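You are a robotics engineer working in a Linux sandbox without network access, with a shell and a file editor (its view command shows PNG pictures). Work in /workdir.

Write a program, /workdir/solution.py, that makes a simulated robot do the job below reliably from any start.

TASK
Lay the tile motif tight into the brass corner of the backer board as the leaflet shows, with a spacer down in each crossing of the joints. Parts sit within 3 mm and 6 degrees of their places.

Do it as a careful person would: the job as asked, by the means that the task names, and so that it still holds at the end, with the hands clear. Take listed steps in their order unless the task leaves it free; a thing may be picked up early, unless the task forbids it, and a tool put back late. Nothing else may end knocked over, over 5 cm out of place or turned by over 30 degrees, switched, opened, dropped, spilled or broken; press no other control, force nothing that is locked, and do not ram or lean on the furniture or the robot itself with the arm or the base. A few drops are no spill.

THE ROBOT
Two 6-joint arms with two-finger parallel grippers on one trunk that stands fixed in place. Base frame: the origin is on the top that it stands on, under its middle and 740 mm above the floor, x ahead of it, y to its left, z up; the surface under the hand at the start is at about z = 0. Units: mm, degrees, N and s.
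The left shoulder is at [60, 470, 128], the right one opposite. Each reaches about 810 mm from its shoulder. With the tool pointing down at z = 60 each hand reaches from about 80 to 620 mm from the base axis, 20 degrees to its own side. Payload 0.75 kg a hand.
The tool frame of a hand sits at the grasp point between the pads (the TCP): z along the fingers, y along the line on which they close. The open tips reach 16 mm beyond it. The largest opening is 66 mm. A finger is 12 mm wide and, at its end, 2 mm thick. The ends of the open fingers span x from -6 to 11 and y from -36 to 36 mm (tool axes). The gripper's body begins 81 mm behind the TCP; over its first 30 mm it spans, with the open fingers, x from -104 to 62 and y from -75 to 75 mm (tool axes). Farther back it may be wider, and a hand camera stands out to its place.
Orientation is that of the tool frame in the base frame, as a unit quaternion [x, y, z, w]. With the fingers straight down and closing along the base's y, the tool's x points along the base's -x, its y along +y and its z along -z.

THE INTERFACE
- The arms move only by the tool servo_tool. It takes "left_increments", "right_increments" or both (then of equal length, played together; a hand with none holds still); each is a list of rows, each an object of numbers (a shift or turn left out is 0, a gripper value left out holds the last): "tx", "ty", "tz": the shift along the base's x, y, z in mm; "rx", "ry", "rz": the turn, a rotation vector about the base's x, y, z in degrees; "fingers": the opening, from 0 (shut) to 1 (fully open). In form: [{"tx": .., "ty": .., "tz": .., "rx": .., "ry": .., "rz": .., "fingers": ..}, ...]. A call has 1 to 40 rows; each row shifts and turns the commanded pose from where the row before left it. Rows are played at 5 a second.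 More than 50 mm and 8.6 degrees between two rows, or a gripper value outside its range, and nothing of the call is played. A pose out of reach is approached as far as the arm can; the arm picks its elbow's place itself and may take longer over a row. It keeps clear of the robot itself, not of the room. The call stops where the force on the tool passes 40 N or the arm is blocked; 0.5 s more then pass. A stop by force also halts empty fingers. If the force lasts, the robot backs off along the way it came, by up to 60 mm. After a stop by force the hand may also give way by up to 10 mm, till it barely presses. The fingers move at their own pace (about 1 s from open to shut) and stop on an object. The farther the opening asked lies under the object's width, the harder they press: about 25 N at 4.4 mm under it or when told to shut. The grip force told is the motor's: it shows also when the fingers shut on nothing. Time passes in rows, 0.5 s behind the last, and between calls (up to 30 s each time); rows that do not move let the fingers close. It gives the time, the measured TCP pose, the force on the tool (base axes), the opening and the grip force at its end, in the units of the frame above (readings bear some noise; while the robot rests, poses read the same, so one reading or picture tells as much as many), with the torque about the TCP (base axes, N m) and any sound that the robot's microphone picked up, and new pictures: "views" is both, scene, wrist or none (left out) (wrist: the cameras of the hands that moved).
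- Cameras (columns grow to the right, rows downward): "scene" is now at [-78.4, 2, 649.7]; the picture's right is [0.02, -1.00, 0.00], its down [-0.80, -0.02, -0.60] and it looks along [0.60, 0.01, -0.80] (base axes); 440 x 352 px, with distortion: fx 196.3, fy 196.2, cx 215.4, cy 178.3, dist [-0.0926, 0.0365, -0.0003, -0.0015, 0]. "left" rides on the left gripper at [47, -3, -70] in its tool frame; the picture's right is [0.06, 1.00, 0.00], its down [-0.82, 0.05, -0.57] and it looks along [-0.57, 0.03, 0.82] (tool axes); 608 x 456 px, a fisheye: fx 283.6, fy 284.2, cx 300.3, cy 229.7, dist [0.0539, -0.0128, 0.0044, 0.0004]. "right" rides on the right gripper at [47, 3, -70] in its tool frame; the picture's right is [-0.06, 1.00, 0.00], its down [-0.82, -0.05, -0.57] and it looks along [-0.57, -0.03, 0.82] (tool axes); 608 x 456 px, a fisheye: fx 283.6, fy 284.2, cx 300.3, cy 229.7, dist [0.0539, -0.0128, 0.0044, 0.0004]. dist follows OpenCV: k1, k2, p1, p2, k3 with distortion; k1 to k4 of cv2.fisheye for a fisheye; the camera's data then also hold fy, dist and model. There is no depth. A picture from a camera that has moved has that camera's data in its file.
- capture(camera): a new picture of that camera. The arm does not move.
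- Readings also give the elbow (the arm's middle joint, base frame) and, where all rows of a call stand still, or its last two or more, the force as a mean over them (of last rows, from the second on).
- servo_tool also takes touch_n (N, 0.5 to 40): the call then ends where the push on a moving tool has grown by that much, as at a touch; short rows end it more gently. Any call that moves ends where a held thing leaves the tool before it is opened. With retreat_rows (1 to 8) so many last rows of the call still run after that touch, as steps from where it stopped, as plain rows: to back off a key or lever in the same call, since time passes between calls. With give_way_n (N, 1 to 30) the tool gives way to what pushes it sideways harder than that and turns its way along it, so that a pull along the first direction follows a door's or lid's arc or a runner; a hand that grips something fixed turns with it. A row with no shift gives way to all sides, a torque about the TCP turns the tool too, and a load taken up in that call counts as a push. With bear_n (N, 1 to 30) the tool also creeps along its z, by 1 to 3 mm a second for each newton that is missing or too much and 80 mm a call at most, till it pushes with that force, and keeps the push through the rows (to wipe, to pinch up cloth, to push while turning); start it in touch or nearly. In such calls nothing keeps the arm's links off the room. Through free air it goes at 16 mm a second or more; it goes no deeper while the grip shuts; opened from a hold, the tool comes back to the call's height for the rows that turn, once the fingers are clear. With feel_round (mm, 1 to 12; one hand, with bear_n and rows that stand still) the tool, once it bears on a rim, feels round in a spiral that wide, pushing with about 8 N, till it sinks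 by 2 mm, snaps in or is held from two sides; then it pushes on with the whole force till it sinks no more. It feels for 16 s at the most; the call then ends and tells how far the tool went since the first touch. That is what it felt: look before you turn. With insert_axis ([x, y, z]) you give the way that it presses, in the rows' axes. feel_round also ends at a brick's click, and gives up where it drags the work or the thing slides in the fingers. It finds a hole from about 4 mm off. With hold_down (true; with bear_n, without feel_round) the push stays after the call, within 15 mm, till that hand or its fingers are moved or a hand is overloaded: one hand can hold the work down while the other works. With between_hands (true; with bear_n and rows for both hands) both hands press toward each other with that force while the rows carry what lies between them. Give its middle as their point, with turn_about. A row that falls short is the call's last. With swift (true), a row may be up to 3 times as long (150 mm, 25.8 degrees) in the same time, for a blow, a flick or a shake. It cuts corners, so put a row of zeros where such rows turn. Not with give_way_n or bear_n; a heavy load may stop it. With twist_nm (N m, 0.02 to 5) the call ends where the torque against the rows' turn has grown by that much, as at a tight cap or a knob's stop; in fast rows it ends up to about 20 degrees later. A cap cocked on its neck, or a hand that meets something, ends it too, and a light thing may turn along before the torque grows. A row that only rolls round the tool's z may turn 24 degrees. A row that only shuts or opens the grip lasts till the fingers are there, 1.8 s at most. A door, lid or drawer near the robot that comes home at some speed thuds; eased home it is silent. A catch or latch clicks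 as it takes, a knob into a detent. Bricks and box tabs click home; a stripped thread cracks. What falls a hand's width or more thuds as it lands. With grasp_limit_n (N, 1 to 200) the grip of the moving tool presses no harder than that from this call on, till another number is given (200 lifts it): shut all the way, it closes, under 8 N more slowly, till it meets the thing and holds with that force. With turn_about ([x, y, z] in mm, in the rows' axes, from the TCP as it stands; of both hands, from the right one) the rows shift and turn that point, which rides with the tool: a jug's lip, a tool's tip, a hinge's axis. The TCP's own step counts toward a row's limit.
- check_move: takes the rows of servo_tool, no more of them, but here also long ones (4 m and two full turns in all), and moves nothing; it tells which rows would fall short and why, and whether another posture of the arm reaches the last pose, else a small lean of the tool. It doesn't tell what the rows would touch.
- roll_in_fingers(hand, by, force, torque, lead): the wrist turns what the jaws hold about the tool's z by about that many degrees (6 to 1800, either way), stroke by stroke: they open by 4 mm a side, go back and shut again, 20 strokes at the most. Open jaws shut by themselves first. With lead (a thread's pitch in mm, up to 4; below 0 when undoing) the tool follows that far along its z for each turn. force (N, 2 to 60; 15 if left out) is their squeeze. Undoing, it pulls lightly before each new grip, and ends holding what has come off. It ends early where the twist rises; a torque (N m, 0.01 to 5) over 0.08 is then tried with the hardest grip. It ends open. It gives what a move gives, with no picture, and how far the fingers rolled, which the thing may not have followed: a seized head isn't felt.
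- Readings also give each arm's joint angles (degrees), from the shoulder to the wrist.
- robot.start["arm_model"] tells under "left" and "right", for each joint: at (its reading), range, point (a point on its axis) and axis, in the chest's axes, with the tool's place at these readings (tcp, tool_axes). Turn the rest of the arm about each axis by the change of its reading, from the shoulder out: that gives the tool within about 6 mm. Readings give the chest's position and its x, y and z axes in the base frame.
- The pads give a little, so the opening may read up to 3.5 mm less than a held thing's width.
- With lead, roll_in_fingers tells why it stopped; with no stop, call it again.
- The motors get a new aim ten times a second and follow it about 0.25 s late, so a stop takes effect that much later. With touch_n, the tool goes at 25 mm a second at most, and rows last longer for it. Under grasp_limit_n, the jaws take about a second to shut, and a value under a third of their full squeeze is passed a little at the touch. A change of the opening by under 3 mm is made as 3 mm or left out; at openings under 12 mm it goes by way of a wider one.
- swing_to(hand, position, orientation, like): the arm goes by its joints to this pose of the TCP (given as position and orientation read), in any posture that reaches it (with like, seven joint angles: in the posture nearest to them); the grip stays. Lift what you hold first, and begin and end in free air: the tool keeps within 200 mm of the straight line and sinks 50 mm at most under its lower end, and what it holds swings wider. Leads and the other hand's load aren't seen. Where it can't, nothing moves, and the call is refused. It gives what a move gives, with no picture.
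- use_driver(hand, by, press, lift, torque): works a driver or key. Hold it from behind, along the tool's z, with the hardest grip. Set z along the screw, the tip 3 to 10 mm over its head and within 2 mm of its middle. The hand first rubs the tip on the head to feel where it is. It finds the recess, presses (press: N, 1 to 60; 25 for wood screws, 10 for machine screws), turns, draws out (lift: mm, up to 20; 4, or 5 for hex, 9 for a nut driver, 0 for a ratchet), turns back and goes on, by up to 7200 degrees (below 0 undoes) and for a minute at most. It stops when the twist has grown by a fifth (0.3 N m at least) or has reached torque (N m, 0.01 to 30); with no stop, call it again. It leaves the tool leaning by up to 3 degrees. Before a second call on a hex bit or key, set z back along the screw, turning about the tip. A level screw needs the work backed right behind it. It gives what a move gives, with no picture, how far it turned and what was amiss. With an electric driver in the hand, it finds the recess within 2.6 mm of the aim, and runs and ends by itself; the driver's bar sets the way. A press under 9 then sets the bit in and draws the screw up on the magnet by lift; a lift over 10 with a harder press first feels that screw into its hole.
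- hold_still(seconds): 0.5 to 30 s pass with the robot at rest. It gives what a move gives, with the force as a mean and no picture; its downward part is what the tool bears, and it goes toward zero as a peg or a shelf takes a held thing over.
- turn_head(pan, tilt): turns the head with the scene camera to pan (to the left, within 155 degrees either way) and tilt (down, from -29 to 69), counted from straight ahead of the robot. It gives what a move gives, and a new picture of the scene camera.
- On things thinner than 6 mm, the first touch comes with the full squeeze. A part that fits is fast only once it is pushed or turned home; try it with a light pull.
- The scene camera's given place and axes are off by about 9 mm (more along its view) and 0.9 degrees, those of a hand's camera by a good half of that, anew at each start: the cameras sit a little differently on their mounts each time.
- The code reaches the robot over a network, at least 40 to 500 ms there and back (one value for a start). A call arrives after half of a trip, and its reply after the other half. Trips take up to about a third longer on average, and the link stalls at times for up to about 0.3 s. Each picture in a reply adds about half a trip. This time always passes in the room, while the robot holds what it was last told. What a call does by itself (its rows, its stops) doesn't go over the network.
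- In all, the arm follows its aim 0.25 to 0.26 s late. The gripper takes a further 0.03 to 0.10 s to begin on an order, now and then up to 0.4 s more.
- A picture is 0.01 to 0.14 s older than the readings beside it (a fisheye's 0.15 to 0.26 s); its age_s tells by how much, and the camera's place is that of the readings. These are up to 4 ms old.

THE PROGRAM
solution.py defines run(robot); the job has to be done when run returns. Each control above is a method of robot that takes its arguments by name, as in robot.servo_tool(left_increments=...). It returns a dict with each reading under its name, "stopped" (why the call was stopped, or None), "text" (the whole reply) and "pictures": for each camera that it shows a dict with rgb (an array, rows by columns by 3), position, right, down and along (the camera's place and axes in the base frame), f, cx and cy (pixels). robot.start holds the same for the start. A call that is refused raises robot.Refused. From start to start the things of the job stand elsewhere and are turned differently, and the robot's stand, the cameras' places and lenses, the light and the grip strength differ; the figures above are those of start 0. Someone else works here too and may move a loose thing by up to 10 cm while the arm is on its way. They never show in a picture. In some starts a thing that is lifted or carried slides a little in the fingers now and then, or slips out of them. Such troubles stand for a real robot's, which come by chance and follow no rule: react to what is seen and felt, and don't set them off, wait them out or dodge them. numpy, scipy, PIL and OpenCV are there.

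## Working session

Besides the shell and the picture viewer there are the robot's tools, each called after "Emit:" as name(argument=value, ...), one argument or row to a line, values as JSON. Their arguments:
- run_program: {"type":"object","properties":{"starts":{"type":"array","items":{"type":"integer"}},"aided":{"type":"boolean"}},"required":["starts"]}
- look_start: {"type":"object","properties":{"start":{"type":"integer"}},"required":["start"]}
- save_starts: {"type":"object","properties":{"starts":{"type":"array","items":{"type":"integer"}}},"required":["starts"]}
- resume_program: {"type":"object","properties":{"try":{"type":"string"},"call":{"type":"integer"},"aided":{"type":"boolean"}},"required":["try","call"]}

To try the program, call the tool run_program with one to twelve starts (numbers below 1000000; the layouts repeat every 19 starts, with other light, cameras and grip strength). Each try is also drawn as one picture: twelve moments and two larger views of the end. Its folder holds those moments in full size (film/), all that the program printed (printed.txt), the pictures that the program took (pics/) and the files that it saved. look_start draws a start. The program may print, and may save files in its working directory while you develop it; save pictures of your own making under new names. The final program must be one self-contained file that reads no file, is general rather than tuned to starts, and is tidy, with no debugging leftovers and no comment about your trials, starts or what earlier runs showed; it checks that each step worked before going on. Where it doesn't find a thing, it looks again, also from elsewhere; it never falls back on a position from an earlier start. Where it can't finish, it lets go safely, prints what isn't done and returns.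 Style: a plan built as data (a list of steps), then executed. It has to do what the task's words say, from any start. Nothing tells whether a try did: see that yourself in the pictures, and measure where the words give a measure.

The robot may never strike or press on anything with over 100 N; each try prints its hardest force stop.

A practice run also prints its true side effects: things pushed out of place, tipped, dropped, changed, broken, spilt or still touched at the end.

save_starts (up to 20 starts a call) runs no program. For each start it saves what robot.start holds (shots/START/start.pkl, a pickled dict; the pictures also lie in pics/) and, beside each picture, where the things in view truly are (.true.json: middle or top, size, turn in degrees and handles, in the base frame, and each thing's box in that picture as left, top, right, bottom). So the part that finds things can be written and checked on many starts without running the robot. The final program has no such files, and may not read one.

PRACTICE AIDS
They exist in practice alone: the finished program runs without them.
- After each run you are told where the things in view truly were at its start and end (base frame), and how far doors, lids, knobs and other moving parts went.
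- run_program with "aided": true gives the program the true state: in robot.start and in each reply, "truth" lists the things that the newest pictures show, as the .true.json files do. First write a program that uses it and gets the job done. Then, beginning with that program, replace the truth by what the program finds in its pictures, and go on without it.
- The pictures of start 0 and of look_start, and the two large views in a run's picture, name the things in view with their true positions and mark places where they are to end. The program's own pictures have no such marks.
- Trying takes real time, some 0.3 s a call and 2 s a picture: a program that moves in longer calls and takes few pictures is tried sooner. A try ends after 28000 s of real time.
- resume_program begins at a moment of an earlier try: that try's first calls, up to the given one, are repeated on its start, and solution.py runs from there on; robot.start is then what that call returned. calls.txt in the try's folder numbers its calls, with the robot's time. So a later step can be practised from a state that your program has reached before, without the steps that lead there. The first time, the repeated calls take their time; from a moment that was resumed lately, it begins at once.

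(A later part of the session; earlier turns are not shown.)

```bash
cd /workdir; cat src/d_*.py
```

```text
# ---------------------------------------------------------------------------------- the arms

JOINTS = [0, 1, 3, 4, 5, 6]
UPPER_ARM_BEND = 11.31
STRAIGHTEST_ELBOW, STRAIGHTEST_WRIST = 36.0, 12.0
OVERREACH = np.array([5, 5, 16, 5, 6, 5])


class Trouble(Exception):
    """A step did not work out."""


class Linkage:
    """The geometry of one arm, in closed form."""

    def __init__(self, start, side):
        model = start["arm_model"][side]
        points = np.array(model["point"], float)
        self.sign = 1 if side == "right" else -1
        self.shoulder = points[1] + start["chest position"]
        self.lengths = np.linalg.norm(np.diff([*points[[1, 3, 5]], model["tcp"]], axis=0), axis=1)
        self.limits = np.array(model["range"], float)[JOINTS] + (7, -7)
        self.limits[[2, 4], 0] = STRAIGHTEST_ELBOW, STRAIGHTEST_WRIST

    def chain(self, q):
        """The tool's pose, and each joint's axis and a point on it."""
        s, (upper, fore, hand) = self.sign, self.lengths
        waist = rot_z(s * q[0])
        elbow = self.shoulder + waist @ rot_y(q[1] + UPPER_ARM_BEND)[:, 2] * upper
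        forearm = waist @ rot_y(q[1] + q[2])
        wrist = elbow + forearm[:, 2] * fore
        rolled = forearm @ rot_z(s * q[3])
        tool = rolled @ rot_y(q[4]) @ rot_z(s * q[5])
        axes = [s * UP, waist[:, 1], waist[:, 1], s * forearm[:, 2], rolled[:, 1], s * tool[:, 2]]
        return (pose(wrist + tool[:, 2] * hand, tool), np.array(axes),
                np.array([self.shoulder, self.shoulder, elbow, wrist, wrist, wrist]))

    def tool(self, q):
        return self.chain(q)[0]

    def jacobian(self, q):
        tool, axes, points = self.chain(q)
        return np.c_[np.cross(axes, tool[:3, 3] - points) * RAD, axes].T

    def loads(self, q):
        """The weight that each joint bears, about 1 at the most."""
        tool, axes, points = self.chain(q)
        shoulder, _, elbow, wrist = points[:4]
        middles = np.array([shoulder + elbow, elbow + wrist, 1.3 * wrist + 0.7 * tool[:3, 3]]) / 2
        borne = np.array([[0, 0, 0], [1, 0.9, 1], [0, 0.9, 1], [0, 0, 1], [0, 0, 1], [0, 0, 0]])
        lever = borne @ middles - borne.sum(1)[:, None] * points
        return (np.cross(lever, -UP) * axes).sum(1) / (1, 1000, 500, 70, 70, 1)

    def solve(self, frame):
        """The elbow-up joint angles for a pose, with the arm straight if it is too far."""
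        s, (upper, fore, hand) = self.sign, self.lengths
        w = frame[:3, 3] - frame[:3, 2] * hand - self.shoulder
        span = np.clip(np.linalg.norm(w), 50, upper + fore - 0.01)
        bearing = np.arctan2(w[1], w[0]) / RAD
        lift = np.arccos((upper ** 2 + span ** 2 - fore ** 2) / (2 * upper * span))
        q1 = (np.arctan2(np.hypot(w[0], w[1]), w[2]) - lift) / RAD - UPPER_ARM_BEND
        inner = np.arccos((upper ** 2 + fore ** 2 - span ** 2) / (2 * upper * fore)) / RAD
        q2 = 180 - inner + UPPER_ARM_BEND
        m = (rot_z(bearing) @ rot_y(q1 + q2)).T @ frame[:3, :3]
        return np.array([s * bearing, q1, q2, s * np.arctan2(m[1, 2], m[0, 2]) / RAD,
                         np.arccos(np.clip(m[2, 2], -1, 1)) / RAD,
                         s * np.arctan2(m[2, 1], -m[2, 0]) / RAD])

    def room(self, q):
        """How far each joint is from the end of its useful range."""
        return np.minimum(q - self.limits[:, 0], self.limits[:, 1] - q)

    def base_room(self, q):
        """How much nearer the hand may come to the foot of its own arm."""
        far = np.linalg.norm(apply(self.tool(q), WHOLE_HAND) - self.shoulder * (1, 1, 0.04), axis=1)
        return min(far[:len(HAND_POINTS)].min() - 111, far[len(HAND_POINTS):].min() - 129)


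class Servo:
    """Learns how far the joints come to rest from their aim, by friction and by their load."""

    def __init__(self, linkage):
        self.linkage = linkage
        # Shift and turn from the motors' aim to the command; friction; its growth; sag.
        self.terms = np.r_[0, 0, -8.3, 0.9 * linkage.sign, 0.75, 0,
                           0.12, 0.45, 0.27, 0.12, 0.2, 0.17, 0.9, 0.2, -1.5, -0.5, -0.3, -0.1]
        self.doubt = np.diag(np.r_[1, 1, 1.5, [0.15] * 3, 0.05, 0.15, 0.08, 0.05, 0.06, 0.06,
                                   0.2, 0.1, 0.2, 0.2, 0.3, 0.2] ** 2)

    def rows(self, q, ways):
        load = self.linkage.loads(q)
        return np.c_[np.diag(ways), np.diag(ways * np.abs(load))[:, 1:3], np.diag(load)[:, 1:5]]

    def lag(self, q, ways):
        return self.rows(q, ways) @ self.terms[6:]

    def command(self, aim):
        return shifted(self.linkage.tool(aim), self.terms[:3]) @ pose(rot=rot_of(self.terms[3:6]))

    def aim(self, command):
        return self.linkage.solve(shifted(command, -self.terms[:3]) @ pose(rot=rot_of(-self.terms[3:6])))

    def learn(self, command, q, ways):
        """Takes in where the joints that have just slid, in these ways, came to rest."""
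        slid, aim = ways != 0, self.aim(command)
        back = np.linalg.inv(self.linkage.jacobian(aim))
        rows = np.c_[back[:, :3], back[:, 3:] @ command[:3, :3], self.rows(q, ways)][slid]
        miss = (aim - q - self.lag(q, ways))[slid]
        spread = rows @ self.doubt @ rows.T + np.diag(0.2 ** 2 + miss ** 2 / 4)
        gain = self.doubt @ rows.T @ np.linalg.inv(spread)
        self.terms = self.terms + gain @ miss
        self.doubt = self.doubt - gain @ rows @ self.doubt


class Arm:
    """One arm. Its poses are true ones: the readings, corrected by what its camera has shown."""

    LEVERS = np.array([9.0, 8.0, 6.0, 3.5, 3.5, 0.6])
    FULL_OPENING = 66.0

    def __init__(self, robot, side):
        self.robot, self.side = robot, side
        self.linkage = Linkage(robot.start, side)
        self.servo = Servo(self.linkage)
        self.offsets = np.zeros(12)
        self.rest_error = (np.eye(4), np.zeros(6))
        self.extra_lag = np.zeros((3, 6))
        self.ways = np.zeros(6, int)
        self.held = self.gain = None
        self.held_width = self.push_error = 0.0
        self.parked, self.setbacks = False, []
        self.take(robot.start)
        self.command = self.reading
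        self.camera = inv(self.reading) @ View(self.picture).pose

    def take(self, reply):
        """Takes in a reply's readings."""
        def value(name):
            return np.array(reply[f"{self.side}_{name}"], float)

        self.reading = pose(value("position"), Rotation.from_quat(value("orientation")).as_matrix())
        q, noise = value("joint angles")[JOINTS], np.repeat((0.1, 0.12), 3)
        rows = self.linkage.jacobian(q) / noise[:, None]
        miss = step_between(self.linkage.tool(q), self.reading) / noise
        self.q = q + np.linalg.solve(rows.T @ rows + np.eye(6) / 0.035 ** 2, rows.T @ miss)
        self.opening, self.grip_force = float(value("opening")), float(value("grip_force"))
        self.lift_force = value("wrist_force")[2]
        self.picture = (reply.get("pictures") or {}).get(self.side)
        self.pose = stepped(self.model(), self.error_near(self.model()))

    def bend(self, q):
        """How far the joints truly lie from their readings."""
        sag = np.zeros(6)
        sag[[1, 2, 4]] = self.offsets[9:]
        return self.offsets[:6] + sag * self.linkage.loads(q)

    def model(self, q=None):
        q = self.q if q is None else q
        return shifted(self.linkage.tool(q + self.bend(q)), self.offsets[6:9])

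    def model_rows(self):
        """How the tool's pose changes with each offset."""
        rows = self.linkage.jacobian(self.q + self.bend(self.q))
        return np.c_[rows, np.eye(6)[:, :3], (rows * self.linkage.loads(self.q))[:, [1, 2, 4]]]

    def error_near(self, frame):
        """What the last picture left unexplained, as far as it still holds at a pose."""
        where, error = self.rest_error
        return error * np.exp(-np.sum((step_between(where, frame) / np.repeat((90, 40), 3)) ** 2))

    def saw_itself_at(self, frame):
        self.rest_error = (frame, step_between(self.model(), frame))
        self.pose = frame

    def joints_for(self, frame):
        frame = shifted(stepped(frame, -self.error_near(frame)), -self.offsets[6:9])
        q = self.linkage.solve(frame)
        return q - self.bend(q - self.offsets[:6])

    def strain(self, frame):
        """What a pose costs: infinite out of range, more near its ends or where work went wrong."""
        q = self.joints_for(frame)
        room = np.r_[self.linkage.room(q), self.linkage.base_room(q) if q[2] > 125 else np.inf]
        if room.min() < 0:
            return np.inf
        again = sum(np.exp(-np.sum(((q - other) / (6, 12, 14, 20, 18, 40)) ** 2)) for other in self.setbacks)
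        return np.sum(np.clip(1 - room / (10, 10, 25, 20, 15, 15, 20), 0, 1) ** 2) + (q[3] / 120) ** 2 + 1.5 * again

    def play(self, aims, opening=None, rest=2, look=False):
        """Sends the motors through these aims."""
        commands = [self.command] + [self.servo.command(aim) for aim in aims]
        steps = []
        for step in map(step_between, commands, commands[1:]):
            parts = int(np.linalg.norm(step[3:]) / 20) + 1
            steps += [step / parts] * parts
        steps += [np.zeros(6)] * rest
        self.command, self.parked = commands[-1], False
        for first in range(0, len(steps), 40):
            self.send(steps[first:first + 40], opening, look and first + 40 >= len(steps))

    def send(self, steps, opening, look):
        rows = [dict(zip(("tx", "ty", "tz", "rx", "ry", "rz"), map(float, step))) for step in steps]
        if opening is not None:
            rows[0]["fingers"] = float(np.clip(opening / self.FULL_OPENING, 0, 1))
        call = {f"{self.side}_increments": rows}
        if np.any(np.linalg.norm(np.reshape(steps, (-1, 2, 3)), axis=2) > (49, 8.4)):
            call["swift"] = True
        if look:
            call["views"] = "wrist"
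        reply = self.robot.servo_tool(**call)
        self.take(reply)
        if reply["stopped"] or "out of reach" in reply["text"]:
            self.command = self.reading
            self.servo.doubt[:6, :6] += np.diag(np.repeat((6.0, 1.0), 3) ** 2)
            raise Trouble(f"the {self.side} arm stopped short: {reply['stopped'] or 'out of reach'}")

    def drive(self, path, **options):
        """Takes the joints along a path, with the aims leading by what friction and load need."""
        if np.any(self.linkage.room(path[-1]) < np.minimum(self.linkage.room(self.q) - 2, -OVERREACH)):
            raise Trouble(f"a pose is out of the {self.side} arm's range")
        start, aim, aims, at = self.q, self.servo.aim(self.command), [], self.q
        self.extra_lag *= np.exp(-np.sum((path[-1] - start) ** 2) / 30 ** 2)
        driven = np.zeros(6, bool)
        for q in path:
            moves = np.abs(q - at) * self.LEVERS > 0.15
            self.ways = np.where(moves, np.sign(q - at), self.ways).astype(int)
            driven |= moves
            at = np.where(moves, q, at)
            lead = q + self.servo.lag(q, self.ways) + self.extra_lag[self.ways, range(6)]
            if not driven[1]:
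                aim[1] = (q + self.servo.lag(q, 0.4 * self.ways))[1]
            aims.append(np.where(driven, lead, aim))
        self.play(aims, **options)
        if self.lift_force < 7:
            slid = (self.q - start) * self.ways > 1.0
            self.servo.learn(self.command, self.q, self.ways * slid)
            lag = self.servo.aim(self.command) - self.q - self.servo.lag(self.q, self.ways)
            change = 0.35 * driven * (lag - self.extra_lag[self.ways, range(6)])
            self.extra_lag[self.ways, range(6)] += change
            self.extra_lag[-self.ways, range(6)] += 0.4 * change

    def path(self, frames, step):
        """The joint angles that take the tool in straight lines through these poses."""
        path, last = [], self.q
        for frame in frames:
            goal = self.joints_for(frame)
            a, b = self.linkage.tool(last)[:3, 3], self.linkage.tool(goal)[:3, 3]
            count = int(max(np.linalg.norm(b - a) / step, np.abs(goal - last).max() * 2.5 / step)) + 1
            for share in np.arange(1, count + 1) / count:
                q = last + share * (goal - last)
                for _ in range(2):
                    rows, miss = self.linkage.jacobian(q)[:3, :3], a + share * (b - a) - self.linkage.tool(q)[:3, 3]
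                    q[:3] += np.linalg.solve(rows.T @ rows + 0.2 * np.eye(3), rows.T @ miss)
                path.append(q)
            path[-1] = last = goal
        return path

    def move(self, *frames, step=12.0, **options):
        self.drive(self.path(frames, step), **options)

    def nudge(self, frame, point=TIP, slack=1.5, step=5.0, **options):
        """A short move that brings one point of the tool exactly to its place at a pose.

        It spares the shoulder, whose friction is high, where that turns the tool by under slack.
        """
        lever = self.pose[:3, :3] @ point
        rows = self.linkage.jacobian(self.q + self.bend(self.q))
        rows[:3] += np.cross(rows[3:].T * RAD, lever).T
        miss = np.r_[apply(frame, point) - apply(self.pose, point), step_between(self.pose, frame)[3:]]
        if np.linalg.norm(miss[3:]) > 8:
            self.move(frame, step=step, **options)
            return
        weights = np.array([10, 10, 10, 1, 1, 3.0])
        change = np.linalg.solve(rows, miss)
        others = [0, 2, 3, 4, 5]
        spared = np.zeros(6)
        spared[others] = np.linalg.lstsq(rows[:, others] * weights[:, None], miss * weights, None)[0]
        if np.linalg.norm((rows @ spared - miss)[3:]) < slack:
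            change = spared
        count = int(max(np.linalg.norm(miss[:3]) / step, np.abs(change).max() / 5)) + 1
        self.drive([self.q + change * k / count for k in range(1, count + 1)], **options)

    def miss(self, frame, point=TIP):
        return apply(frame, point) - apply(self.pose, point)

    def settle(self, frame, level, upright, point=TIP, tries=7):
        """Nudges till a point of the tool is within these tolerances. Tells whether it is."""
        for left in range(tries, -1, -1):
            miss = self.miss(frame, point)
            if np.hypot(miss[0], miss[1]) < level and abs(miss[2]) < upright:
                return True
            if left:
                self.nudge(frame, point)
        return False

    def set_fingers(self, opening, look=False):
        self.play([], opening=opening, rest=2, look=look)

    def grips(self, width):
        return self.grip_force > 5 and -5 < self.opening - width < 2.5

    def points(self, opening=None):
        """Points on the fingers and on what they hold, in the tool frame."""
        points = finger_points(self.opening if opening is None else opening)
        return np.vstack([points, apply(self.held.local, self.held.hull)]) if self.held else points
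```

```bash
cd /workdir; cat src/e_*.py
```

```text
# ---------------------------------------------------------------------------------- the scene

class Clutter:
    """The tall things that stand behind the boards, taken to rise as a ramp from their front."""

    CELL, ORIGIN, SHAPE = 5.0, np.array([300.0, -600.0]), (68, 240)
    OVERHANG = 20.0

    def __init__(self, view, boards):
        cells = grid(*map(np.arange, self.SHAPE)) * self.CELL + self.ORIGIN
        points = np.c_[cells, np.zeros(len(cells))].reshape(*self.SHAPE, 3)
        pixels = view.project(points)
        for board in boards:
            view.hide(apply(board.pose, board.vertices), 0)
        bare = view.sample(view.colour("table") + view.hidden, pixels) > 0.5
        bare[-1] = False
        tall = cv2.morphologyEx(binary_fill_holes(~bare).astype(np.uint8), cv2.MORPH_OPEN, np.ones((9, 15)))
        labels = cv2.connectedComponents(tall)[1]
        tall = np.maximum.accumulate(np.isin(labels, labels[np.abs(points[..., 1]) < 250]) & (tall > 0))
        outside = cv2.distanceTransform((~tall).astype(np.uint8), cv2.DIST_L2, 3)
        self.depths = (np.cumsum(tall, axis=0) - outside) * self.CELL
        self.boards, self.places = boards, np.array([board.position[:2] for board in boards])

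    def depth(self, points):
        """How far points lie within the footprint, which follows corrections of the boards."""
        shift = np.median([board.position[:2] for board in self.boards] - self.places, axis=0)
        cells = ((np.asarray(points)[..., :2] - shift - self.ORIGIN) / self.CELL).round().astype(int)
        kept = np.clip(cells, 0, np.array(self.SHAPE) - 1)
        return self.depths[kept[..., 0], kept[..., 1]] + np.minimum(cells[..., 0], 0) * self.CELL

    def distance(self, points):
        depth = self.depth(points) + self.OVERHANG
        return np.maximum(-depth, points[..., 2] - 86 - 0.9 * np.maximum(depth, 0))


# How a held thing may have shifted along the tool's x and z, and tipped about its y.
SLIPS = [(0, 0, 0), (0, 0, 8), (0, 0, -8), (2.5, 0, 0), (-2.5, 0, 0), (0, 3, 0), (0, -2.5, 0), (0, 0, 17),
         (0, 0, -17), (6, 0, 0), (-6, 0, 0), (0, 3, 12), (0, 3, -12), (0, 0, 28), (0, 0, -28)]


class Scene:
    """What is where, and the arms' calibration. Each picture of a hand camera refines both."""

    # How much each arm's offsets and each board's place may change from picture to picture.
    DRIFT = variance(np.tile(np.repeat((0.01, 0.03, 0.005), (6, 3, 3)), 2), 0.8, 0.8, 0.25,
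                     [0.15, 0.15, 0.05] * 2)
    TILE_DRIFT = variance(0.15, 0.15, 0, 0, 0, 0.2)

    def __init__(self, robot):
        self.arms = [Arm(robot, side) for side in ("left", "right")]
        self.backer = Board(np.eye(4), 110, 110, BACKER_TOP, "grey")
        self.rails = Rails(np.eye(4), self.backer)
        self.boards = [self.backer, Board(np.eye(4), 115, 140, 12, "wood"),
                       Board(np.eye(4), 115, 140, 24, "wood")]
        self.fixtures = [*self.boards, self.rails]
        self.clutter = None
        self.things = []
        arm_doubt = [1.0, 0.4, 0.4, 2.5, 1.8, 3.5, 4.0, 2.0, 1.0, 0.4, 0.4, 0.4]
        self.doubt = variance(arm_doubt, arm_doubt, np.zeros(9))
        for arm in self.arms:
            self.find_fingers(arm)

    @staticmethod
    def find_fingers(arm):
        """Finds how the camera sits on the hand from where it shows the fingers."""
        view, fingers = View(arm.picture), Fingers(np.eye(4), arm.opening)
        view.pose = arm.camera
        points, _, normal, colours, _ = (v[::3] for v in edge_samples(view, fingers))
        for step, count in ((2.0, 7), (0.7, 2)):
            shifts = grid(*[np.arange(-count, count + 1) * step] * 3)
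            at = view.project(points - shifts[:, None])
            score = contrast(view, at, normal, colours, 1 + 2 * step)[0].sum(1)
            view.pose = shifted(view.pose, shifts[score.argmax()])
        fit(view, [fingers], (5, 3, 2), prior=variance([4.0] * 3, [0.3] * 3))
        arm.camera, arm.gain = view.pose, view.gain

    # -- the boards, and the cameras' poses

    def find_boards(self, picture):
        """Finds the boards and the clutter in a picture of the scene camera."""
        view = View(picture)
        for board, side in zip(self.boards, (0, 1, -1)):
            x, y = (320, 0) if side == 0 else self.backer.position[:2] + (0, 260 * side)
            turns = range(0, 90 if side == 0 else 180, 6)
            board.pose = search(view, [board], [flat(x, y, 0, a) for a in turns], 204, 12)[0]
            board.doubt = variance(10, 10, 0, 0, 0, 5)
            fit(view, [board], (5, 3, 2))
            if board.share < 0.3:
                raise Trouble("a board is not to be seen")
            self.forget(board, 4.0, 1.2)
        self.find_corner(view)
        self.clutter = Clutter(view, self.boards)
        self.doubt[24:, 24:] += np.tile(variance(15, 12, 1), (3, 3))

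    def find_corner(self, view):
        """Turns and shifts the backer till the picture is grey just where no rail hides it."""
        first, found = self.backer.pose, []
        points = apply(first, grid(*[np.arange(-120, 121, 4)] * 2, [BACKER_TOP]))
        shifts = grid(*[np.arange(-42, 43, 3)] * 2, [0])
        grey = view.sample(view.colour("grey"), view.project(points + shifts[:, None]))
        for turn in ANY_WAY:
            self.backer.pose = first @ flat(0, 0, 0, turn)
            scores = grey @ np.where(self.rails.hides(view.eye, points), -3, np.sign(self.backer.within(points)))
            found.append((scores.max(), shifted(self.backer.pose, shifts[scores.argmax()])))
        self.backer.pose = max(found, key=lambda pair: pair[0])[1]

    def forget(self, board, shift, turn):
        """Sets how unsure a board's place is."""
        first = 24 + 3 * self.boards.index(board)
        own = slice(first, first + 3)
        self.doubt[own], self.doubt[:, own] = 0, 0
        self.doubt[own, own] = variance(shift, shift, turn)

    def look(self, arm):
        """Takes in the arm's newest picture, or a fresh one. Gives its view."""
        if arm.picture is None:
            arm.play([], rest=1, look=True)
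        view = View(arm.picture, arm.gain)
        arm.gain, arm.picture = view.gain, None
        arm.saw_itself_at(arm.model())
        view.pose = arm.pose @ arm.camera
        Fingers(arm.pose, arm.opening).mask(view)
        if arm.held:
            self.see_held(view, arm.held)
        self.register(view, arm)
        return view

    def register(self, view, arm):
        """Fits the camera to the boards, also where one has been moved, and learns from the fit."""
        self.doubt = self.doubt + self.DRIFT
        bodies = [*self.fixtures, *self.tiles.values()]
        first = view.pose, self.doubt, [body.local for body in bodies]

        def attempt(give, moved=None):
            view.pose, self.doubt = first[0], first[1].copy()
            for body, local in zip(bodies, first[2]):
                body.local = local
            if moved:
                frames = [shifted(moved.pose @ flat(0, 0, 0, turn), (x, y, 0))
                          for x, y, turn in grid((-72, 0, 72), (-72, 0, 72), range(-28, 29, 4))]
                moved.pose = search(view, self.parts(moved), frames, 36, 6)[0]
                self.forget(moved, 8.0, 3.0)
            result = self.fit_camera(view, arm, bodies, give)
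            return result, sum(body.seen for body in bodies) * (not moved or moved.share > 0.6)

        (rows, steps, prior, covariance), seen = attempt(1)
        lost = [board for board in self.boards if self.missing(board)]
        if lost:
            counts = {(1, None): seen + 15, (4, None): attempt(4)[1]}
            counts.update({(1, board): attempt(1, board)[1] - 15 for board in lost if self.missing(board)})
            rows, steps, prior, covariance = attempt(*max(counts, key=counts.get))[0]
        gain = self.doubt @ rows.T @ np.linalg.inv(prior)
        self.doubt -= gain @ (prior - covariance) @ gain.T
        for each, change in zip(self.arms, (gain @ steps)[:24].reshape(2, 12)):
            each.offsets += change
        for tile in self.tiles.values():
            if tile.share < 0.6 and tile.expected > 24:
                self.follow(view, tile)
            tile.doubt = tile.doubt_after + self.TILE_DRIFT
        arm.saw_itself_at(view.pose @ inv(arm.camera))

    def follow(self, view, tile):
        """Takes a laid tile to have been knocked aside, if that suits a view much better."""
        knocked = Tile(tile.pose, tile.kind)
        knocked.ride_on(self.backer)
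        knocked.doubt = variance(3, 3, 0, 0, 0, 3)
        fit(view, [knocked], (int(min(5 * view.scale_at(tile.position), 14)), 5, 3, 2), self.standing(tile))
        if knocked.share > max(tile.share + 0.25, 0.65):
            tile.local, tile.doubt_after, tile.seen = knocked.local, knocked.doubt_after, knocked.seen

    def parts(self, board):
        return [board, self.rails, *self.tiles.values()] if board is self.backer else [board]

    def missing(self, board):
        """Whether the last fit found too few of a board's edges."""
        seen, expected = np.sum([(part.seen, part.expected) for part in self.parts(board)], axis=0)
        return seen < 0.65 * expected - 10 and (board is self.backer or expected > 70)

    def fit_camera(self, view, arm, bodies, give):
        """give tells how far the hand may be from where the calibration has it, 1 as a rule."""
        own = 12 * self.arms.index(arm)
        rows = np.zeros((24, 33))
        rows[:6, own:own + 12] = arm.model_rows()
        rows[[6, 7, 11, 12, 13, 17, 18, 19, 23], range(24, 33)] = 1
        prior = rows @ self.doubt @ rows.T + variance([0.6 * give] * 3, [0.22 * give] * 3, [1e-3] * 18)
        pivot = arm.pose[:3, 3]
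        blockers = [t for t in self.things if t.parent is not arm and t not in bodies]
        between = prior[:6, :6] + prior[6:12, 6:12] - prior[:6, 6:12] - prior[6:12, :6]
        doubt = np.max(np.diag(between) / np.repeat((3.0, 0.7), 3) ** 2)
        guess = align(view, bodies, between, pivot) if np.diag(prior)[3:6].max() > 0.5 else ()
        windows = (14, 9, 5, 3, 2) if doubt > 1 else (6, 3, 2)
        steps, covariance = fit(view, bodies, windows, blockers, prior, pivot, guess)
        return rows, steps[:24], prior, covariance[:24, :24]

    # -- what stands where

    @property
    def tiles(self):
        """The tiles that have been laid, by their slots."""
        return {t.slot: t for t in self.things if t.parent is self.backer and t.kind != "spacer"}

    @property
    def spacers(self):
        """The spacers that have been set, by their crossings."""
        return {t.slot: t for t in self.things if t.parent is self.backer and t.kind == "spacer"}

    def loose(self, kind=None):
        return [t for t in self.things if t.parent is None and kind in (None, t.kind)]

    def standing(self, *but):
        """All that is not in a hand, but for these."""
        return [body for body in self.fixtures + self.things
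                if body not in but and not isinstance(body.parent, Arm)]

    def support(self, point):
        """The height of the laid tiles, the rails, the board or the table under a point."""
        if any(part.distance((*point[:2], RAIL_TOP - 1)) < 3 for part in self.parts(self.backer)):
            return RAIL_TOP
        return max([board.height for board in self.boards if board.within(point) > 0], default=0.0)

    def supports(self, point, reach):
        """The heights of the tops round a point."""
        return {self.support(point + shift) for shift in grid(*[(-reach, 0, reach)] * 2, [0])}

    def room(self, points, *but):
        """How far points stay from the table and from all that stands on it, but for these."""
        middle = points.mean(0)
        reach = np.linalg.norm(points - middle, axis=1).max() + 90
        near = [b for b in self.standing(*but)
                if b in self.fixtures or np.linalg.norm(b.position - middle) < reach]
        return min(points[:, 2].min(), self.clutter.distance(points).min(),
                   *(body.distance(points).min() for body in near))

    def is_free(self, point):
        return self.clutter.depth(point) < 10 and all(t.distance(point) > 4 for t in self.things)

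    # -- finding tiles and spacers

    def refit(self, view, thing, sigmas, reach, spin=0.0):
        """Fits a thing whose edges may lie up to reach away. spin is its play round its own axis."""
        blockers = self.standing()
        if isinstance(thing.parent, Arm):
            blockers = list(self.tiles.values()) if thing.kind == "spacer" else []
        own_axis = np.r_[0, 0, 0, thing.local[:3, 2]] * spin
        thing.doubt = variance(*sigmas) + np.outer(own_axis, own_axis)
        widest = int(np.clip(reach * view.scale_at(thing.position), 3, 14))
        fit(view, [thing], sorted({widest, min(widest, 6), 3, 2}, reverse=True), blockers)
        thing.match = thing.rate(view, blockers)

    def see_held(self, view, thing):
        """Follows how a thing sits between the fingers, where it may slide and tip, and masks it."""
        before, first, shown = thing.match, thing.local, view.hidden.copy()
        for spacer in self.spacers.values():
            spacer.mask(view, 4)
        self.refit(view, thing, (0.15, 0.1, 0.15, 0.2, 0.3, 0.2), 0.5, 0.5)
        found = [(thing.match + 0.05, thing.match, thing.local)] if before else []
        landed = thing.kind == "spacer" and self.room(apply(thing.pose, thing.hull)) < 1.2
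        if not before or (thing.match < 0.86 and not landed):
            tips = pose(TIP - (0, 0, 4))
            for x, z, turn in SLIPS:
                thing.local = tips @ pose((x, 0, z), rot_y(turn)) @ inv(tips) @ first
                self.refit(view, thing, (1.5, 0.4, 1.2, 1, 3, 1), 3)
                if thing.kind == "spacer":
                    self.find_spin(view, thing, 21 if before else 45)
                self.refit(view, thing, (1.5, 0.3, 1.2, 1, 3, 1), 1, 4)
                slide = np.linalg.norm((inv(tips) @ thing.local @ inv(first) @ tips)[:3, 3])
                found.append((thing.match - slide / 100 - abs(turn) / 800, thing.match, thing.local))
                if thing.match > 0.9:
                    break
        _, thing.match, thing.local = max(found, key=lambda entry: entry[0])
        view.hidden = shown
        thing.mask(view, 4)

    @staticmethod
    def find_spin(view, spacer, most):
        """Turns a spacer about its axis till its cross suits the view."""
        def rate(frame):
            spacer.local = frame
            return spacer.rate(view)

        spacer.local = max([spacer.local @ flat(0, 0, 0, spin) for spin in range(-most, most + 1, 3)], key=rate)

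    def tile_rests(self, kind, point):
        """The ways in which a tile can lie at a place: flat, or leaning off a board or a tile."""
        tops = self.supports(point, 22)
        rests = [(np.eye(3), top) for top in tops]
        for board in self.boards:
            if abs(board.within(point)) < 35:
                local = apply(inv(board.pose), point)[:2]
                axis = np.argmax(np.abs(local) - board.corners[2])
                outward = yaw_of(board.pose) + 90 * axis + 180 * (local[axis] < 0)
                rests += [(rot_z(outward) @ rot_y(tilt), 0) for tilt in (15, 27)]
        if {BACKER_TOP, RAIL_TOP} <= tops:
            rests += [(self.backer.pose[:3, :3] @ rot_z(a) @ rot_y(14), BACKER_TOP) for a in (0, -45, -90)]
        return [resting(Tile.vertices, lean @ rot_z(turn), *point[:2], top)
                for turn in range(0, 360 if kind == "corner" else 90, 10) for lean, top in rests]

    def spacer_rests(self, point):
        """The ways in which a spacer can lie at a place, or hang in a hole or a crossing."""
        tops = self.supports(point, 12)
        return ([resting(Spacer.vertices, rot, *point[:2], top) for top in tops for rot in SPACER_RESTS]
                + [flat(*point[:2], top, yaw_of(self.backer.pose)) for top in tops if top > 20])

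    def tile_at(self, view, kinds, point, known=None):
        """The tile that best explains a patch of colour, if any does. A known one has a head start."""
        def credit(tile):
            sunk = max(-2.5 - self.room(apply(tile.pose, tile.hull)), 0)
            return 2 * tile.seen - tile.expected * (1 + 0.05 * sunk - 0.1 * (tile is known))

        found = [known] if known else []
        for kind in kinds:
            frames = self.tile_rests(kind, point)
            for frame in search(view, [Tile(frames[0], kind)], frames, 21, 3, self.standing())[:4]:
                found.append(Tile(frame, kind))
                self.refit(view, found[-1], (3, 3, 1.5, 6, 6, 5), 4)
        tile = max(found, key=credit)
        return tile if self.level_tile(view, tile) > (0.55 if known else 0.65) else None

    def level_tile(self, view, tile):
        """Takes a fitted tile to lie flat if it nearly does. Tells how well the view bears it out."""
        fitted, seen, top = tile.pose, tile.seen, self.support(tile.position) + TILE_HEIGHT
        if tilt_of(fitted) < 9 and abs(fitted[2, 3] - top) < 5:
            tile.pose = flat(*view.on_plane(view.project(tile.position), top)[0], yaw_of(fitted))
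            self.refit(view, tile, (2, 2, 0.5, 0.3, 0.3, 3), 2)
            if tile.seen < 0.9 * seen and len(self.supports(tile.position, 12)) > 1:
                tile.pose = fitted
                self.refit(view, tile, (2, 2, 1, 2, 2, 2), 1)
        return tile.share if sum(count > 2 for count in tile.sides.values()) > 2 else 0

    def spacer_at(self, view, point):
        """The spacer that best explains a patch of orange, if any does."""
        found, frames = [], self.spacer_rests(point)
        for frame in search(view, [Spacer(frames[0])], frames, 10.5, 1.5, self.standing())[:14]:
            found.append(Spacer(frame))
            self.refit(view, found[-1], (2, 2, 0.5, 2, 2, 8), 2, 6)
        spacer = max(found, key=lambda s: s.match)
        return spacer if spacer.match > 0.62 else None

    def locate(self, view, thing):
        """Finds a loose thing again near where it was, or else forgets it. Tells which."""
        first = thing.pose
        self.things.remove(thing)
        if thing.kind == "spacer":
            found = self.spacer_at(view, thing.position)
        else:
            self.refit(view, thing, (3, 3, 1.5, 4, 4, 4), 4)
            sure = self.level_tile(view, thing) > 0.8
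            found = thing if sure else self.tile_at(view, (thing.kind,), first[:3, 3], thing)
        if found:
            turn = 0 if thing.kind == "corner" else 90 * round(yaw_of(inv(found.pose) @ first) / 90)
            thing.pose = found.pose @ flat(0, 0, 0, turn)
            for double in self.loose(thing.kind):
                if np.linalg.norm(double.position - thing.position) < 9:
                    self.things.remove(double)
            self.things.append(thing)
        return bool(found)

    def shows_well(self, view, thing, scale, part):
        """Whether a thing is near enough, and so much of its outline is in view."""
        return self.is_near(view, thing.position, scale) and (
            len(edge_samples(view, thing, self.standing())[0]) > part * len(thing.samples(view)[0]))

    @staticmethod
    def is_near(view, point, scale):
        return view.scale_at(point) > scale and unit(view.eye - point)[2] > 0.45

    def update(self, view):
        """Checks the things that a view shows well, and adds those that are not known."""
        for tile in self.tiles.values():
            if tile.share < 0.5 and tile.face_fit(view) < 0.6 and self.shows_well(view, tile, 0.95, 0.6):
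                tile.ride_on(None)
        for thing in self.loose():
            if thing in self.things and self.shows_well(view, thing, 0.95, 0.75):
                self.locate(view, thing)
        shown = view.hidden.copy()
        for thing in [*self.things, self.rails]:
            thing.mask(view, 3)
        unexplained, view.hidden = view.hidden < 0.5, shown
        for colour, kinds in (("blue", ("blue", "corner")), ("teal", ("teal",)),
                              ("yellow", ("yellow",)), ("orange", ())):
            patches = ((view.colour(colour, 3) > 0.55) & unexplained).astype(np.uint8)
            _, _, stats, middles = cv2.connectedComponentsWithStats(patches)
            for area, pixel in sorted(zip(stats[1:, 4], map(tuple, middles[1:])), reverse=True):
                point = view.on_plane(pixel, self.support(view.on_plane(pixel, 20)[0]) + 10)[0]
                if (150 < area / view.scale_at(point) ** 2 < (3500 if kinds else 1000)
                        and self.is_near(view, point, 0.7) and self.is_free(point)):
                    thing = self.tile_at(view, kinds, point) if kinds else self.spacer_at(view, point)
                    if thing and self.shows_well(view, thing, 0.65, 0.6) and self.is_free(thing.position):
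                        self.things.append(thing)
```

```bash
cd /workdir; sed -n 1,360p src/f_*.py
```

```text
# ---------------------------------------------------------------------------------- the work

# The motif row by row from the brass corner: each tile's kind, and how it may be turned.
MOTIF = {(0, 0): ("corner", (0,)), (0, 1): ("teal", ANY_WAY), (0, 2): ("corner", (270,)),
         (1, 0): ("blue", ANY_WAY), (1, 1): ("yellow", ANY_WAY), (1, 2): ("blue", ANY_WAY),
         (2, 0): ("corner", (90,)), (2, 1): ("teal", ANY_WAY), (2, 2): ("corner", (180,))}
CROSSINGS = [(0, 0), (0, 1), (1, 0), (1, 1)]
# Down the rows and along them, in the backer's axes.
OUTWARD = np.array([[0.0, -1.0, 0.0], [1.0, 0.0, 0.0]])
# Tiles are laid with joints a little wide, to take the spacers, and are closed up afterwards.
FIRST_PLACE, LAYING_PITCH, NARROWEST_GAP = -53.3, 53.8, 1.2
# How the fingers come down round a tile, as what it costs, their opening and their depth.
TILE_HOLDS = [(0, Arm.FULL_OPENING, 7.3), (2, TILE + 6, 7.3), (4, TILE + 8, 4.8)]

# Where the hands look from, as x, y to the hand's own side, and the way that the camera faces.
LOOKOUTS = [(210, 290, 0), (330, 300, 0), (440, 300, 0)]
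MORE_LOOKOUTS = [(480, 400, 30), (330, 450, 60), (170, 380, 100), (200, 160, -110),
                 (420, 150, -40), (330, 300, -90), (380, 280, 150), (330, 60, -70)]


def held_at(point, rot):
    """The pose of a tool that is turned by rot and has its fingertips at a point."""
    return pose(point - rot @ TIP, rot)


def raised(frame, by):
    return shifted(frame, UP * by)


def fingertip(side, opening=Arm.FULL_OPENING):
    return TIP + (0, side * opening / 2, 0)


def tile_grip(turn, lean, depth, aside):
    """The tool's pose in the frame of a tile that it holds."""
    return held_at(rot_z(turn) @ (aside, 0, 0.05 * abs(lean) - depth), pointing_down(turn, lean))


def spacer_grip(height, turn, lean):
    """The tool's pose in the frame of a spacer that it holds at a height."""
    rot = pointing_down(turn, lean)
    return held_at(UP * height + 4 * rot[:, 2], rot)


def price(options):
    """What the cheapest of some (cost, ...) options costs."""
    return min((option[0] for option in options), default=np.inf)


def cheapest(options, what):
    """The rest of the (cost, ...) option that costs least."""
    if not np.isfinite(price(options)):
        raise Trouble(f"no hand can {what}")
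    return min(options, key=lambda option: option[0])[1:]


class Handler:
    """Moving about, looking, taking and putting down. What does not work out raises Trouble."""

    def __init__(self, robot):
        self.robot, self.scene = robot, Scene(robot)
        self.arms, self.backer = self.scene.arms, self.scene.backer

    def cost(self, arm, frame, points, *but, margin=1.0):
        """How awkward and how tight a pose is for a hand, and the way down to it."""
        strain = arm.strain(frame)
        if np.isfinite(strain):
            strain += arm.strain(raised(frame, 40))
        if not np.isfinite(strain):
            return np.inf
        body = self.scene.room(apply(frame, HAND_POINTS))
        if body < 8:
            return np.inf
        tips = self.scene.room(np.vstack([apply(raised(frame, z), points) for z in (0, 10)]), *but)
        if tips < margin:
            return np.inf
        return strain + max(1 - body / 30, 0) + 1.4 * max(1 - tips / 4, 0) ** 2

    def travel(self, arm, goal, opening=None):
        """Takes a hand to a pose, with the other one out of the way. Gives the view from there."""
        for other in self.arms:
            if other is not arm:
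                self.park(other)
        self.cruise(arm, goal, opening, look=True)
        return self.scene.look(arm)

    def cruise(self, arm, goal, opening=None, look=False):
        """Moves a hand to a pose, as low as clears everything on the way."""
        points = np.vstack([arm.points(), arm.points(opening), HAND_POINTS])
        for height in range(60, 260, 15):
            start, end = (raised(f, max(height - f[2, 3], 0)) for f in (arm.pose, goal))
            level = arm.path([start, end], 36)[len(arm.path([start], 36)) - 1:]
            if all(self.scene.room(apply(arm.model(q), points)) > 14 and arm.linkage.base_room(q) > -4 for q in level):
                break
        arm.move(start, end, goal, step=36, opening=opening, look=look)

    def park(self, arm):
        if not arm.parked:
            goal = pose((270, -440 * arm.linkage.sign, 200), pointing_down(0))
            if self.scene.clutter is None:
                arm.move(goal, step=36)
            else:
                self.cruise(arm, goal)
            arm.parked = True

    def clear_hands(self):
        for arm in self.arms:
            self.park(arm)

    def find_boards(self):
        if self.scene.clutter is None:
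            self.clear_hands()
            self.scene.find_boards(self.robot.capture(camera="scene")["pictures"]["scene"])

    def look_from(self, arm, x, y, facing):
        """Looks down from over a place, if the hand gets there. Gives the view."""
        frame = pose((x, y, 180), pointing_down(facing))
        if not np.isfinite(arm.strain(frame)):
            return None
        view = self.travel(arm, frame, Arm.FULL_OPENING)
        self.scene.update(view)
        return view

    def look_at_backer(self, arm=None):
        """Looks at the backer from as nearly above it as a hand gets. Gives the view."""
        arm = arm or min(self.arms, key=lambda a: 80 * a.parked + a.linkage.sign * self.backer.position[1])
        for aside in (30, 60, 90, 120, 160):
            view = self.look_from(arm, *self.backer.position[:2] - (20, aside * arm.linkage.sign), 0)
            if view:
                return view
        raise Trouble("the backer board is out of reach")

    def survey(self):
        """Looks over the backer and the parts with both hands, and further while any is missing."""
        for arm in self.arms[::-1]:
            side = -arm.linkage.sign
            self.look_at_backer(arm)
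            for x, y, facing in LOOKOUTS:
                self.look_from(arm, x, y * side, facing * side)
        for arm, (x, y, facing) in itertools.product(self.arms, MORE_LOOKOUTS):
            if not self.all_known():
                self.look_from(arm, x, -y * arm.linkage.sign, -facing * arm.linkage.sign)

    def all_known(self):
        kinds = [thing.kind for thing in self.scene.things]
        wanted = [kind for kind, _ in MOTIF.values()] + ["spacer"] * len(CROSSINGS)
        return all(kinds.count(kind) >= wanted.count(kind) for kind in wanted)

    def find_again(self, view, thing):
        if not self.scene.locate(view, thing):
            self.scene.update(view)
            raise Trouble(f"a {thing.kind} part is not where it was")

    def study(self, thing):
        """Looks at a thing from close by, where nothing hides it, and across its axis."""
        options, rim = [], apply(thing.pose, thing.hull) + 2 * UP
        for arm, facing, lean, back in itertools.product(self.arms, range(0, 360, 30), (0, 15), (50, 90)):
            rot = pointing_down(facing, lean)
            frame = held_at(thing.position - back * rot[:, 2], rot)
            eye = apply(frame, arm.camera[:3, 3])
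            cost = self.cost(arm, frame, finger_points(Arm.FULL_OPENING), margin=10) + back / 40
            cost += 10 * np.any([board.hides(eye, rim) for board in self.scene.boards], axis=0).mean()
            options.append((cost + 2 * abs(unit(eye - thing.position) @ thing.pose[:3, 2]), arm, frame))
        arm, frame = cheapest(options, f"look at a {thing.kind} part")
        self.find_again(self.travel(arm, frame, Arm.FULL_OPENING), thing)

    def at_hand(self, kind):
        """The loose things of a kind. One that has strayed onto the backer has to go first."""
        things = self.scene.loose(kind)
        if not things:
            raise Trouble(f"no {kind} part is to be seen")
        return [thing for thing in things if self.backer.within(thing.position) > 0] or things

    def close_on(self, arm, thing, grip, width):
        """From just above a thing, takes it and lifts it."""
        frame, opening = thing.pose @ grip, arm.opening
        arm.nudge(frame)
        if not arm.settle(frame, 2.0, 1.4):
            raise Trouble(f"the fingers do not get down round a {thing.kind} part")
        arm.set_fingers(0)
        if not arm.grips(width):
            arm.set_fingers(opening)
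            raise Trouble(f"the fingers missed a {thing.kind} part")
        slide = (inv(arm.pose) @ thing.pose - inv(grip))[:3, 3] * (1, 0, 1)
        thing.parent, thing.local, thing.match = arm, shifted(inv(grip), slide), 0
        arm.held, arm.held_width = thing, width
        arm.move(raised(arm.pose, 30), step=8, look=True)
        self.check_hold(arm)
        self.scene.look(arm)

    @staticmethod
    def check_hold(arm):
        if not arm.grips(arm.held_width):
            raise Trouble(f"a {arm.held.kind} part has slipped out of the fingers")

    def carry(self, arm, place):
        """Takes the held thing to a little above a pose."""
        self.travel(arm, raised(place, 30) @ inv(arm.held.local))
        self.check_hold(arm)

    def bring(self, arm, place):
        """A short move of the held thing to a pose, and a look at where it has got."""
        frame = place @ inv(arm.held.local)
        if np.linalg.norm(step_between(arm.pose, frame)[3:]) > 20 or self.scene.room(apply(frame, HAND_POINTS)) < 2:
            raise Trouble(f"a {arm.held.kind} part has turned too far in the fingers")
        arm.nudge(frame, arm.held.local[:3, 3], look=True)
        self.check_hold(arm)
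        self.scene.look(arm)

    def lower(self, arm, place, height, level, upright):
        """Brings the held thing to a height over place(), within these tolerances."""
        for _ in range(10):
            self.bring(arm, raised(place(), height))
            miss = step_between(arm.held.pose, raised(place(), height))
            if (np.hypot(*miss[:2]) < level and abs(miss[2]) < upright
                    and np.abs(miss[3:]).max() < 3 and arm.held.match > 0.5):
                return
        raise Trouble(f"a {arm.held.kind} part does not get to its place")

    def let_go(self, arm, spare):
        """Opens the fingers by a little and lifts them clear. Gives the view from there."""
        arm.set_fingers(arm.held_width + spare)
        arm.held.ride_on(None)
        arm.held = None
        arm.nudge(raised(arm.pose, 22), step=4, look=True)
        return self.scene.look(arm)

    def free_places(self, arm):
        """Where a hand could put down what it holds, the best first: (tool's axes, spot)."""
        thing, places = arm.held, []
        spots = [apply(board.pose, (x, y, board.height)) for board in self.scene.boards[1:]
                 for x, y in grid((-78, -26, 26, 78), (-100, -50, 0, 50, 100))]
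        if thing.kind != "spacer":
            spots += [apply(self.backer.pose, (x, -y, BACKER_TOP)) for x, y in grid(*[(0, 35, 70)] * 2)]
        spots = [s for s in spots if all(t.distance(s) > 42 for t in self.scene.standing(*self.scene.boards))]
        for turn in range(0, 360, 30):
            def awkward(lean):
                tilt = tilt_of(pointing_down(turn, lean) @ thing.local[:3, :3])
                return max(tilt - 48 * (thing.kind == "spacer"), 0) / 4 + (lean / 40) ** 2

            for lean, spot in itertools.product(sorted(range(-42, 43, 3), key=awkward)[:9:4], spots):
                rot = pointing_down(turn, lean)
                cost = awkward(lean) + arm.strain(held_at(spot, rot))
                cost += min(arm.strain(held_at(spot, pointing_down(turn, -lean))), 1)
                places.append((cost + np.linalg.norm(spot - thing.position) / 300, rot, spot))
        return [place[1:] for place in sorted(places, key=lambda p: p[0]) if np.isfinite(place[0])]

    def set_down(self, arm, suits=lambda thing: True):
        """Puts what a hand holds on a free place, as upright as it can, and so that it suits."""
        thing, points = arm.held, finger_points(arm.held_width + 12)

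        def place():
            return resting(thing.vertices, rot @ thing.local[:3, :3], *spot)

        for rot, spot in self.free_places(arm):
            if np.isfinite(self.cost(arm, place() @ inv(thing.local), points)) and suits(thing.left_at(place())):
                break
        else:
            raise Trouble(f"there is no place to put a {thing.kind} part down")
        self.carry(arm, place())
        for height in (9, 0.5):
            self.bring(arm, raised(place(), height))
        self.find_again(self.let_go(arm, 12), thing)

    def free_hands(self):
        """Lifts the hands out of the work, and puts down what they still hold."""
        for arm in self.arms:
            if arm.held and not arm.grips(arm.held_width):
                self.scene.things.remove(arm.held)
                arm.held = None
            if arm.pose[2, 3] < 80:
                arm.move(raised(arm.pose, 25), step=8)
            if arm.held:
                self.set_down(arm)

    def note_setback(self):
        """Has the hands try other poses than those in which something has just gone wrong."""
        for arm in self.arms:
            if not arm.parked:
                arm.setbacks.append(arm.q)

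    def give_up(self):
        """Leaves the work with the hands empty and clear of it."""
        with contextlib.suppress(Trouble):
            self.free_hands()
        for arm in self.arms:
            with contextlib.suppress(Trouble):
                if arm.held:
                    arm.move(raised(arm.pose, 2 - self.scene.room(apply(arm.pose, arm.points()))), step=5)
                    self.let_go(arm, 12)
            with contextlib.suppress(Trouble):
                self.park(arm)


class Tiler(Handler):
    """The skills of the job. Each returns at once if its work is done, and checks its outcome."""

    def __init__(self, robot):
        super().__init__(robot)
        self.closed_up = set()

    # -- tiles

    def lies(self, slot):
        """How far from the backer's middle a laid tile lies, down the rows and along them."""
        return OUTWARD @ self.scene.tiles[slot].local[:3, 3]

    def skew(self, slot):
        return abs(wrap(yaw_of(self.scene.tiles[slot].local), 90))

    def wanted(self, slot):
        """Where a tile is to lie, so that its joints will take the spacers."""
        wanted = FIRST_PLACE + LAYING_PITCH * np.array(slot)
        for axis, before in enumerate([(slot[0] - 1, slot[1]), (slot[0], slot[1] - 1)]):
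            if before in self.scene.tiles:
                behind = self.lies(before)[axis] + TILE / 2 * self.skew(before) * RAD
                wanted[axis] = max(wanted[axis], behind + LAYING_PITCH - 0.5)
        return wanted

    def landing(self, slot, turn, grip):
        """Where a tile is set down: short of its place, with room for the finger on the inside."""
        closing = rot_z(turn) @ grip[:3, 1]
        finger_room = 3.5 + 0.07 * (180 - tilt_of(grip))
        gaps = np.where(np.equal(slot, 0), 5.2, 2.0) + finger_room * np.abs(OUTWARD @ closing)
        return self.backer.pose @ pose((self.wanted(slot) + gaps) @ OUTWARD + UP * RAIL_TOP, rot_z(turn))

    def tile_grips(self, tile):
        """The ways to take a tile, as (cost, arm, grip, opening): off its middle only if need be."""
        grips = []
        for asides, leans in (([0], (0, 12, -12, 24, -24)), ((12, -12), (0, 12, -12, 24, -24, 34, -34))):
            for arm, way, lean, aside in itertools.product(self.arms, ANY_WAY, leans, asides):
                for extra, opening, depth in TILE_HOLDS:
                    grip = tile_grip(way, lean, depth, aside)
                    cost = self.cost(arm, tile.pose @ grip, finger_points(opening), tile, margin=0.5)
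                    if np.isfinite(cost):
                        grips.append((cost + extra + (lean / 35) ** 2 + abs(aside) / 12, arm, grip, opening))
                        break
            if price(grips) < 2:
                break
        return grips

    def tile_ways(self, grips, slot):
        """The ways on to a slot from these grips, as (cost, arm, grip, opening, turn)."""
        ways = []
        for (cost, arm, grip, opening), turn in itertools.product(grips, MOTIF[slot][1]):
            frame = self.landing(slot, turn, grip) @ grip
            ways.append((cost + self.cost(arm, frame, np.array([(0, 0, -60.0)])), arm, grip, opening, turn))
        return ways

    def choose_tile(self, slot):
        """Shares the loose tiles of a kind out among its open slots. Gives this slot's tile."""
        kind = MOTIF[slot][0]
        tiles = self.at_hand(kind)
        others = [s for s in MOTIF if MOTIF[s][0] == kind and s not in self.scene.tiles and s != slot]
        costs = [[min(price(self.tile_ways(grips, s)), 30 if grips or s != slot else 90)
                  for s in [slot, *others][:len(tiles)]] for grips in map(self.tile_grips, tiles)]
        return tiles[linear_sum_assignment(np.transpose(costs))[1][0]]

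    def take_tile(self, arm, tile, grip, opening):
        def over(height):
```

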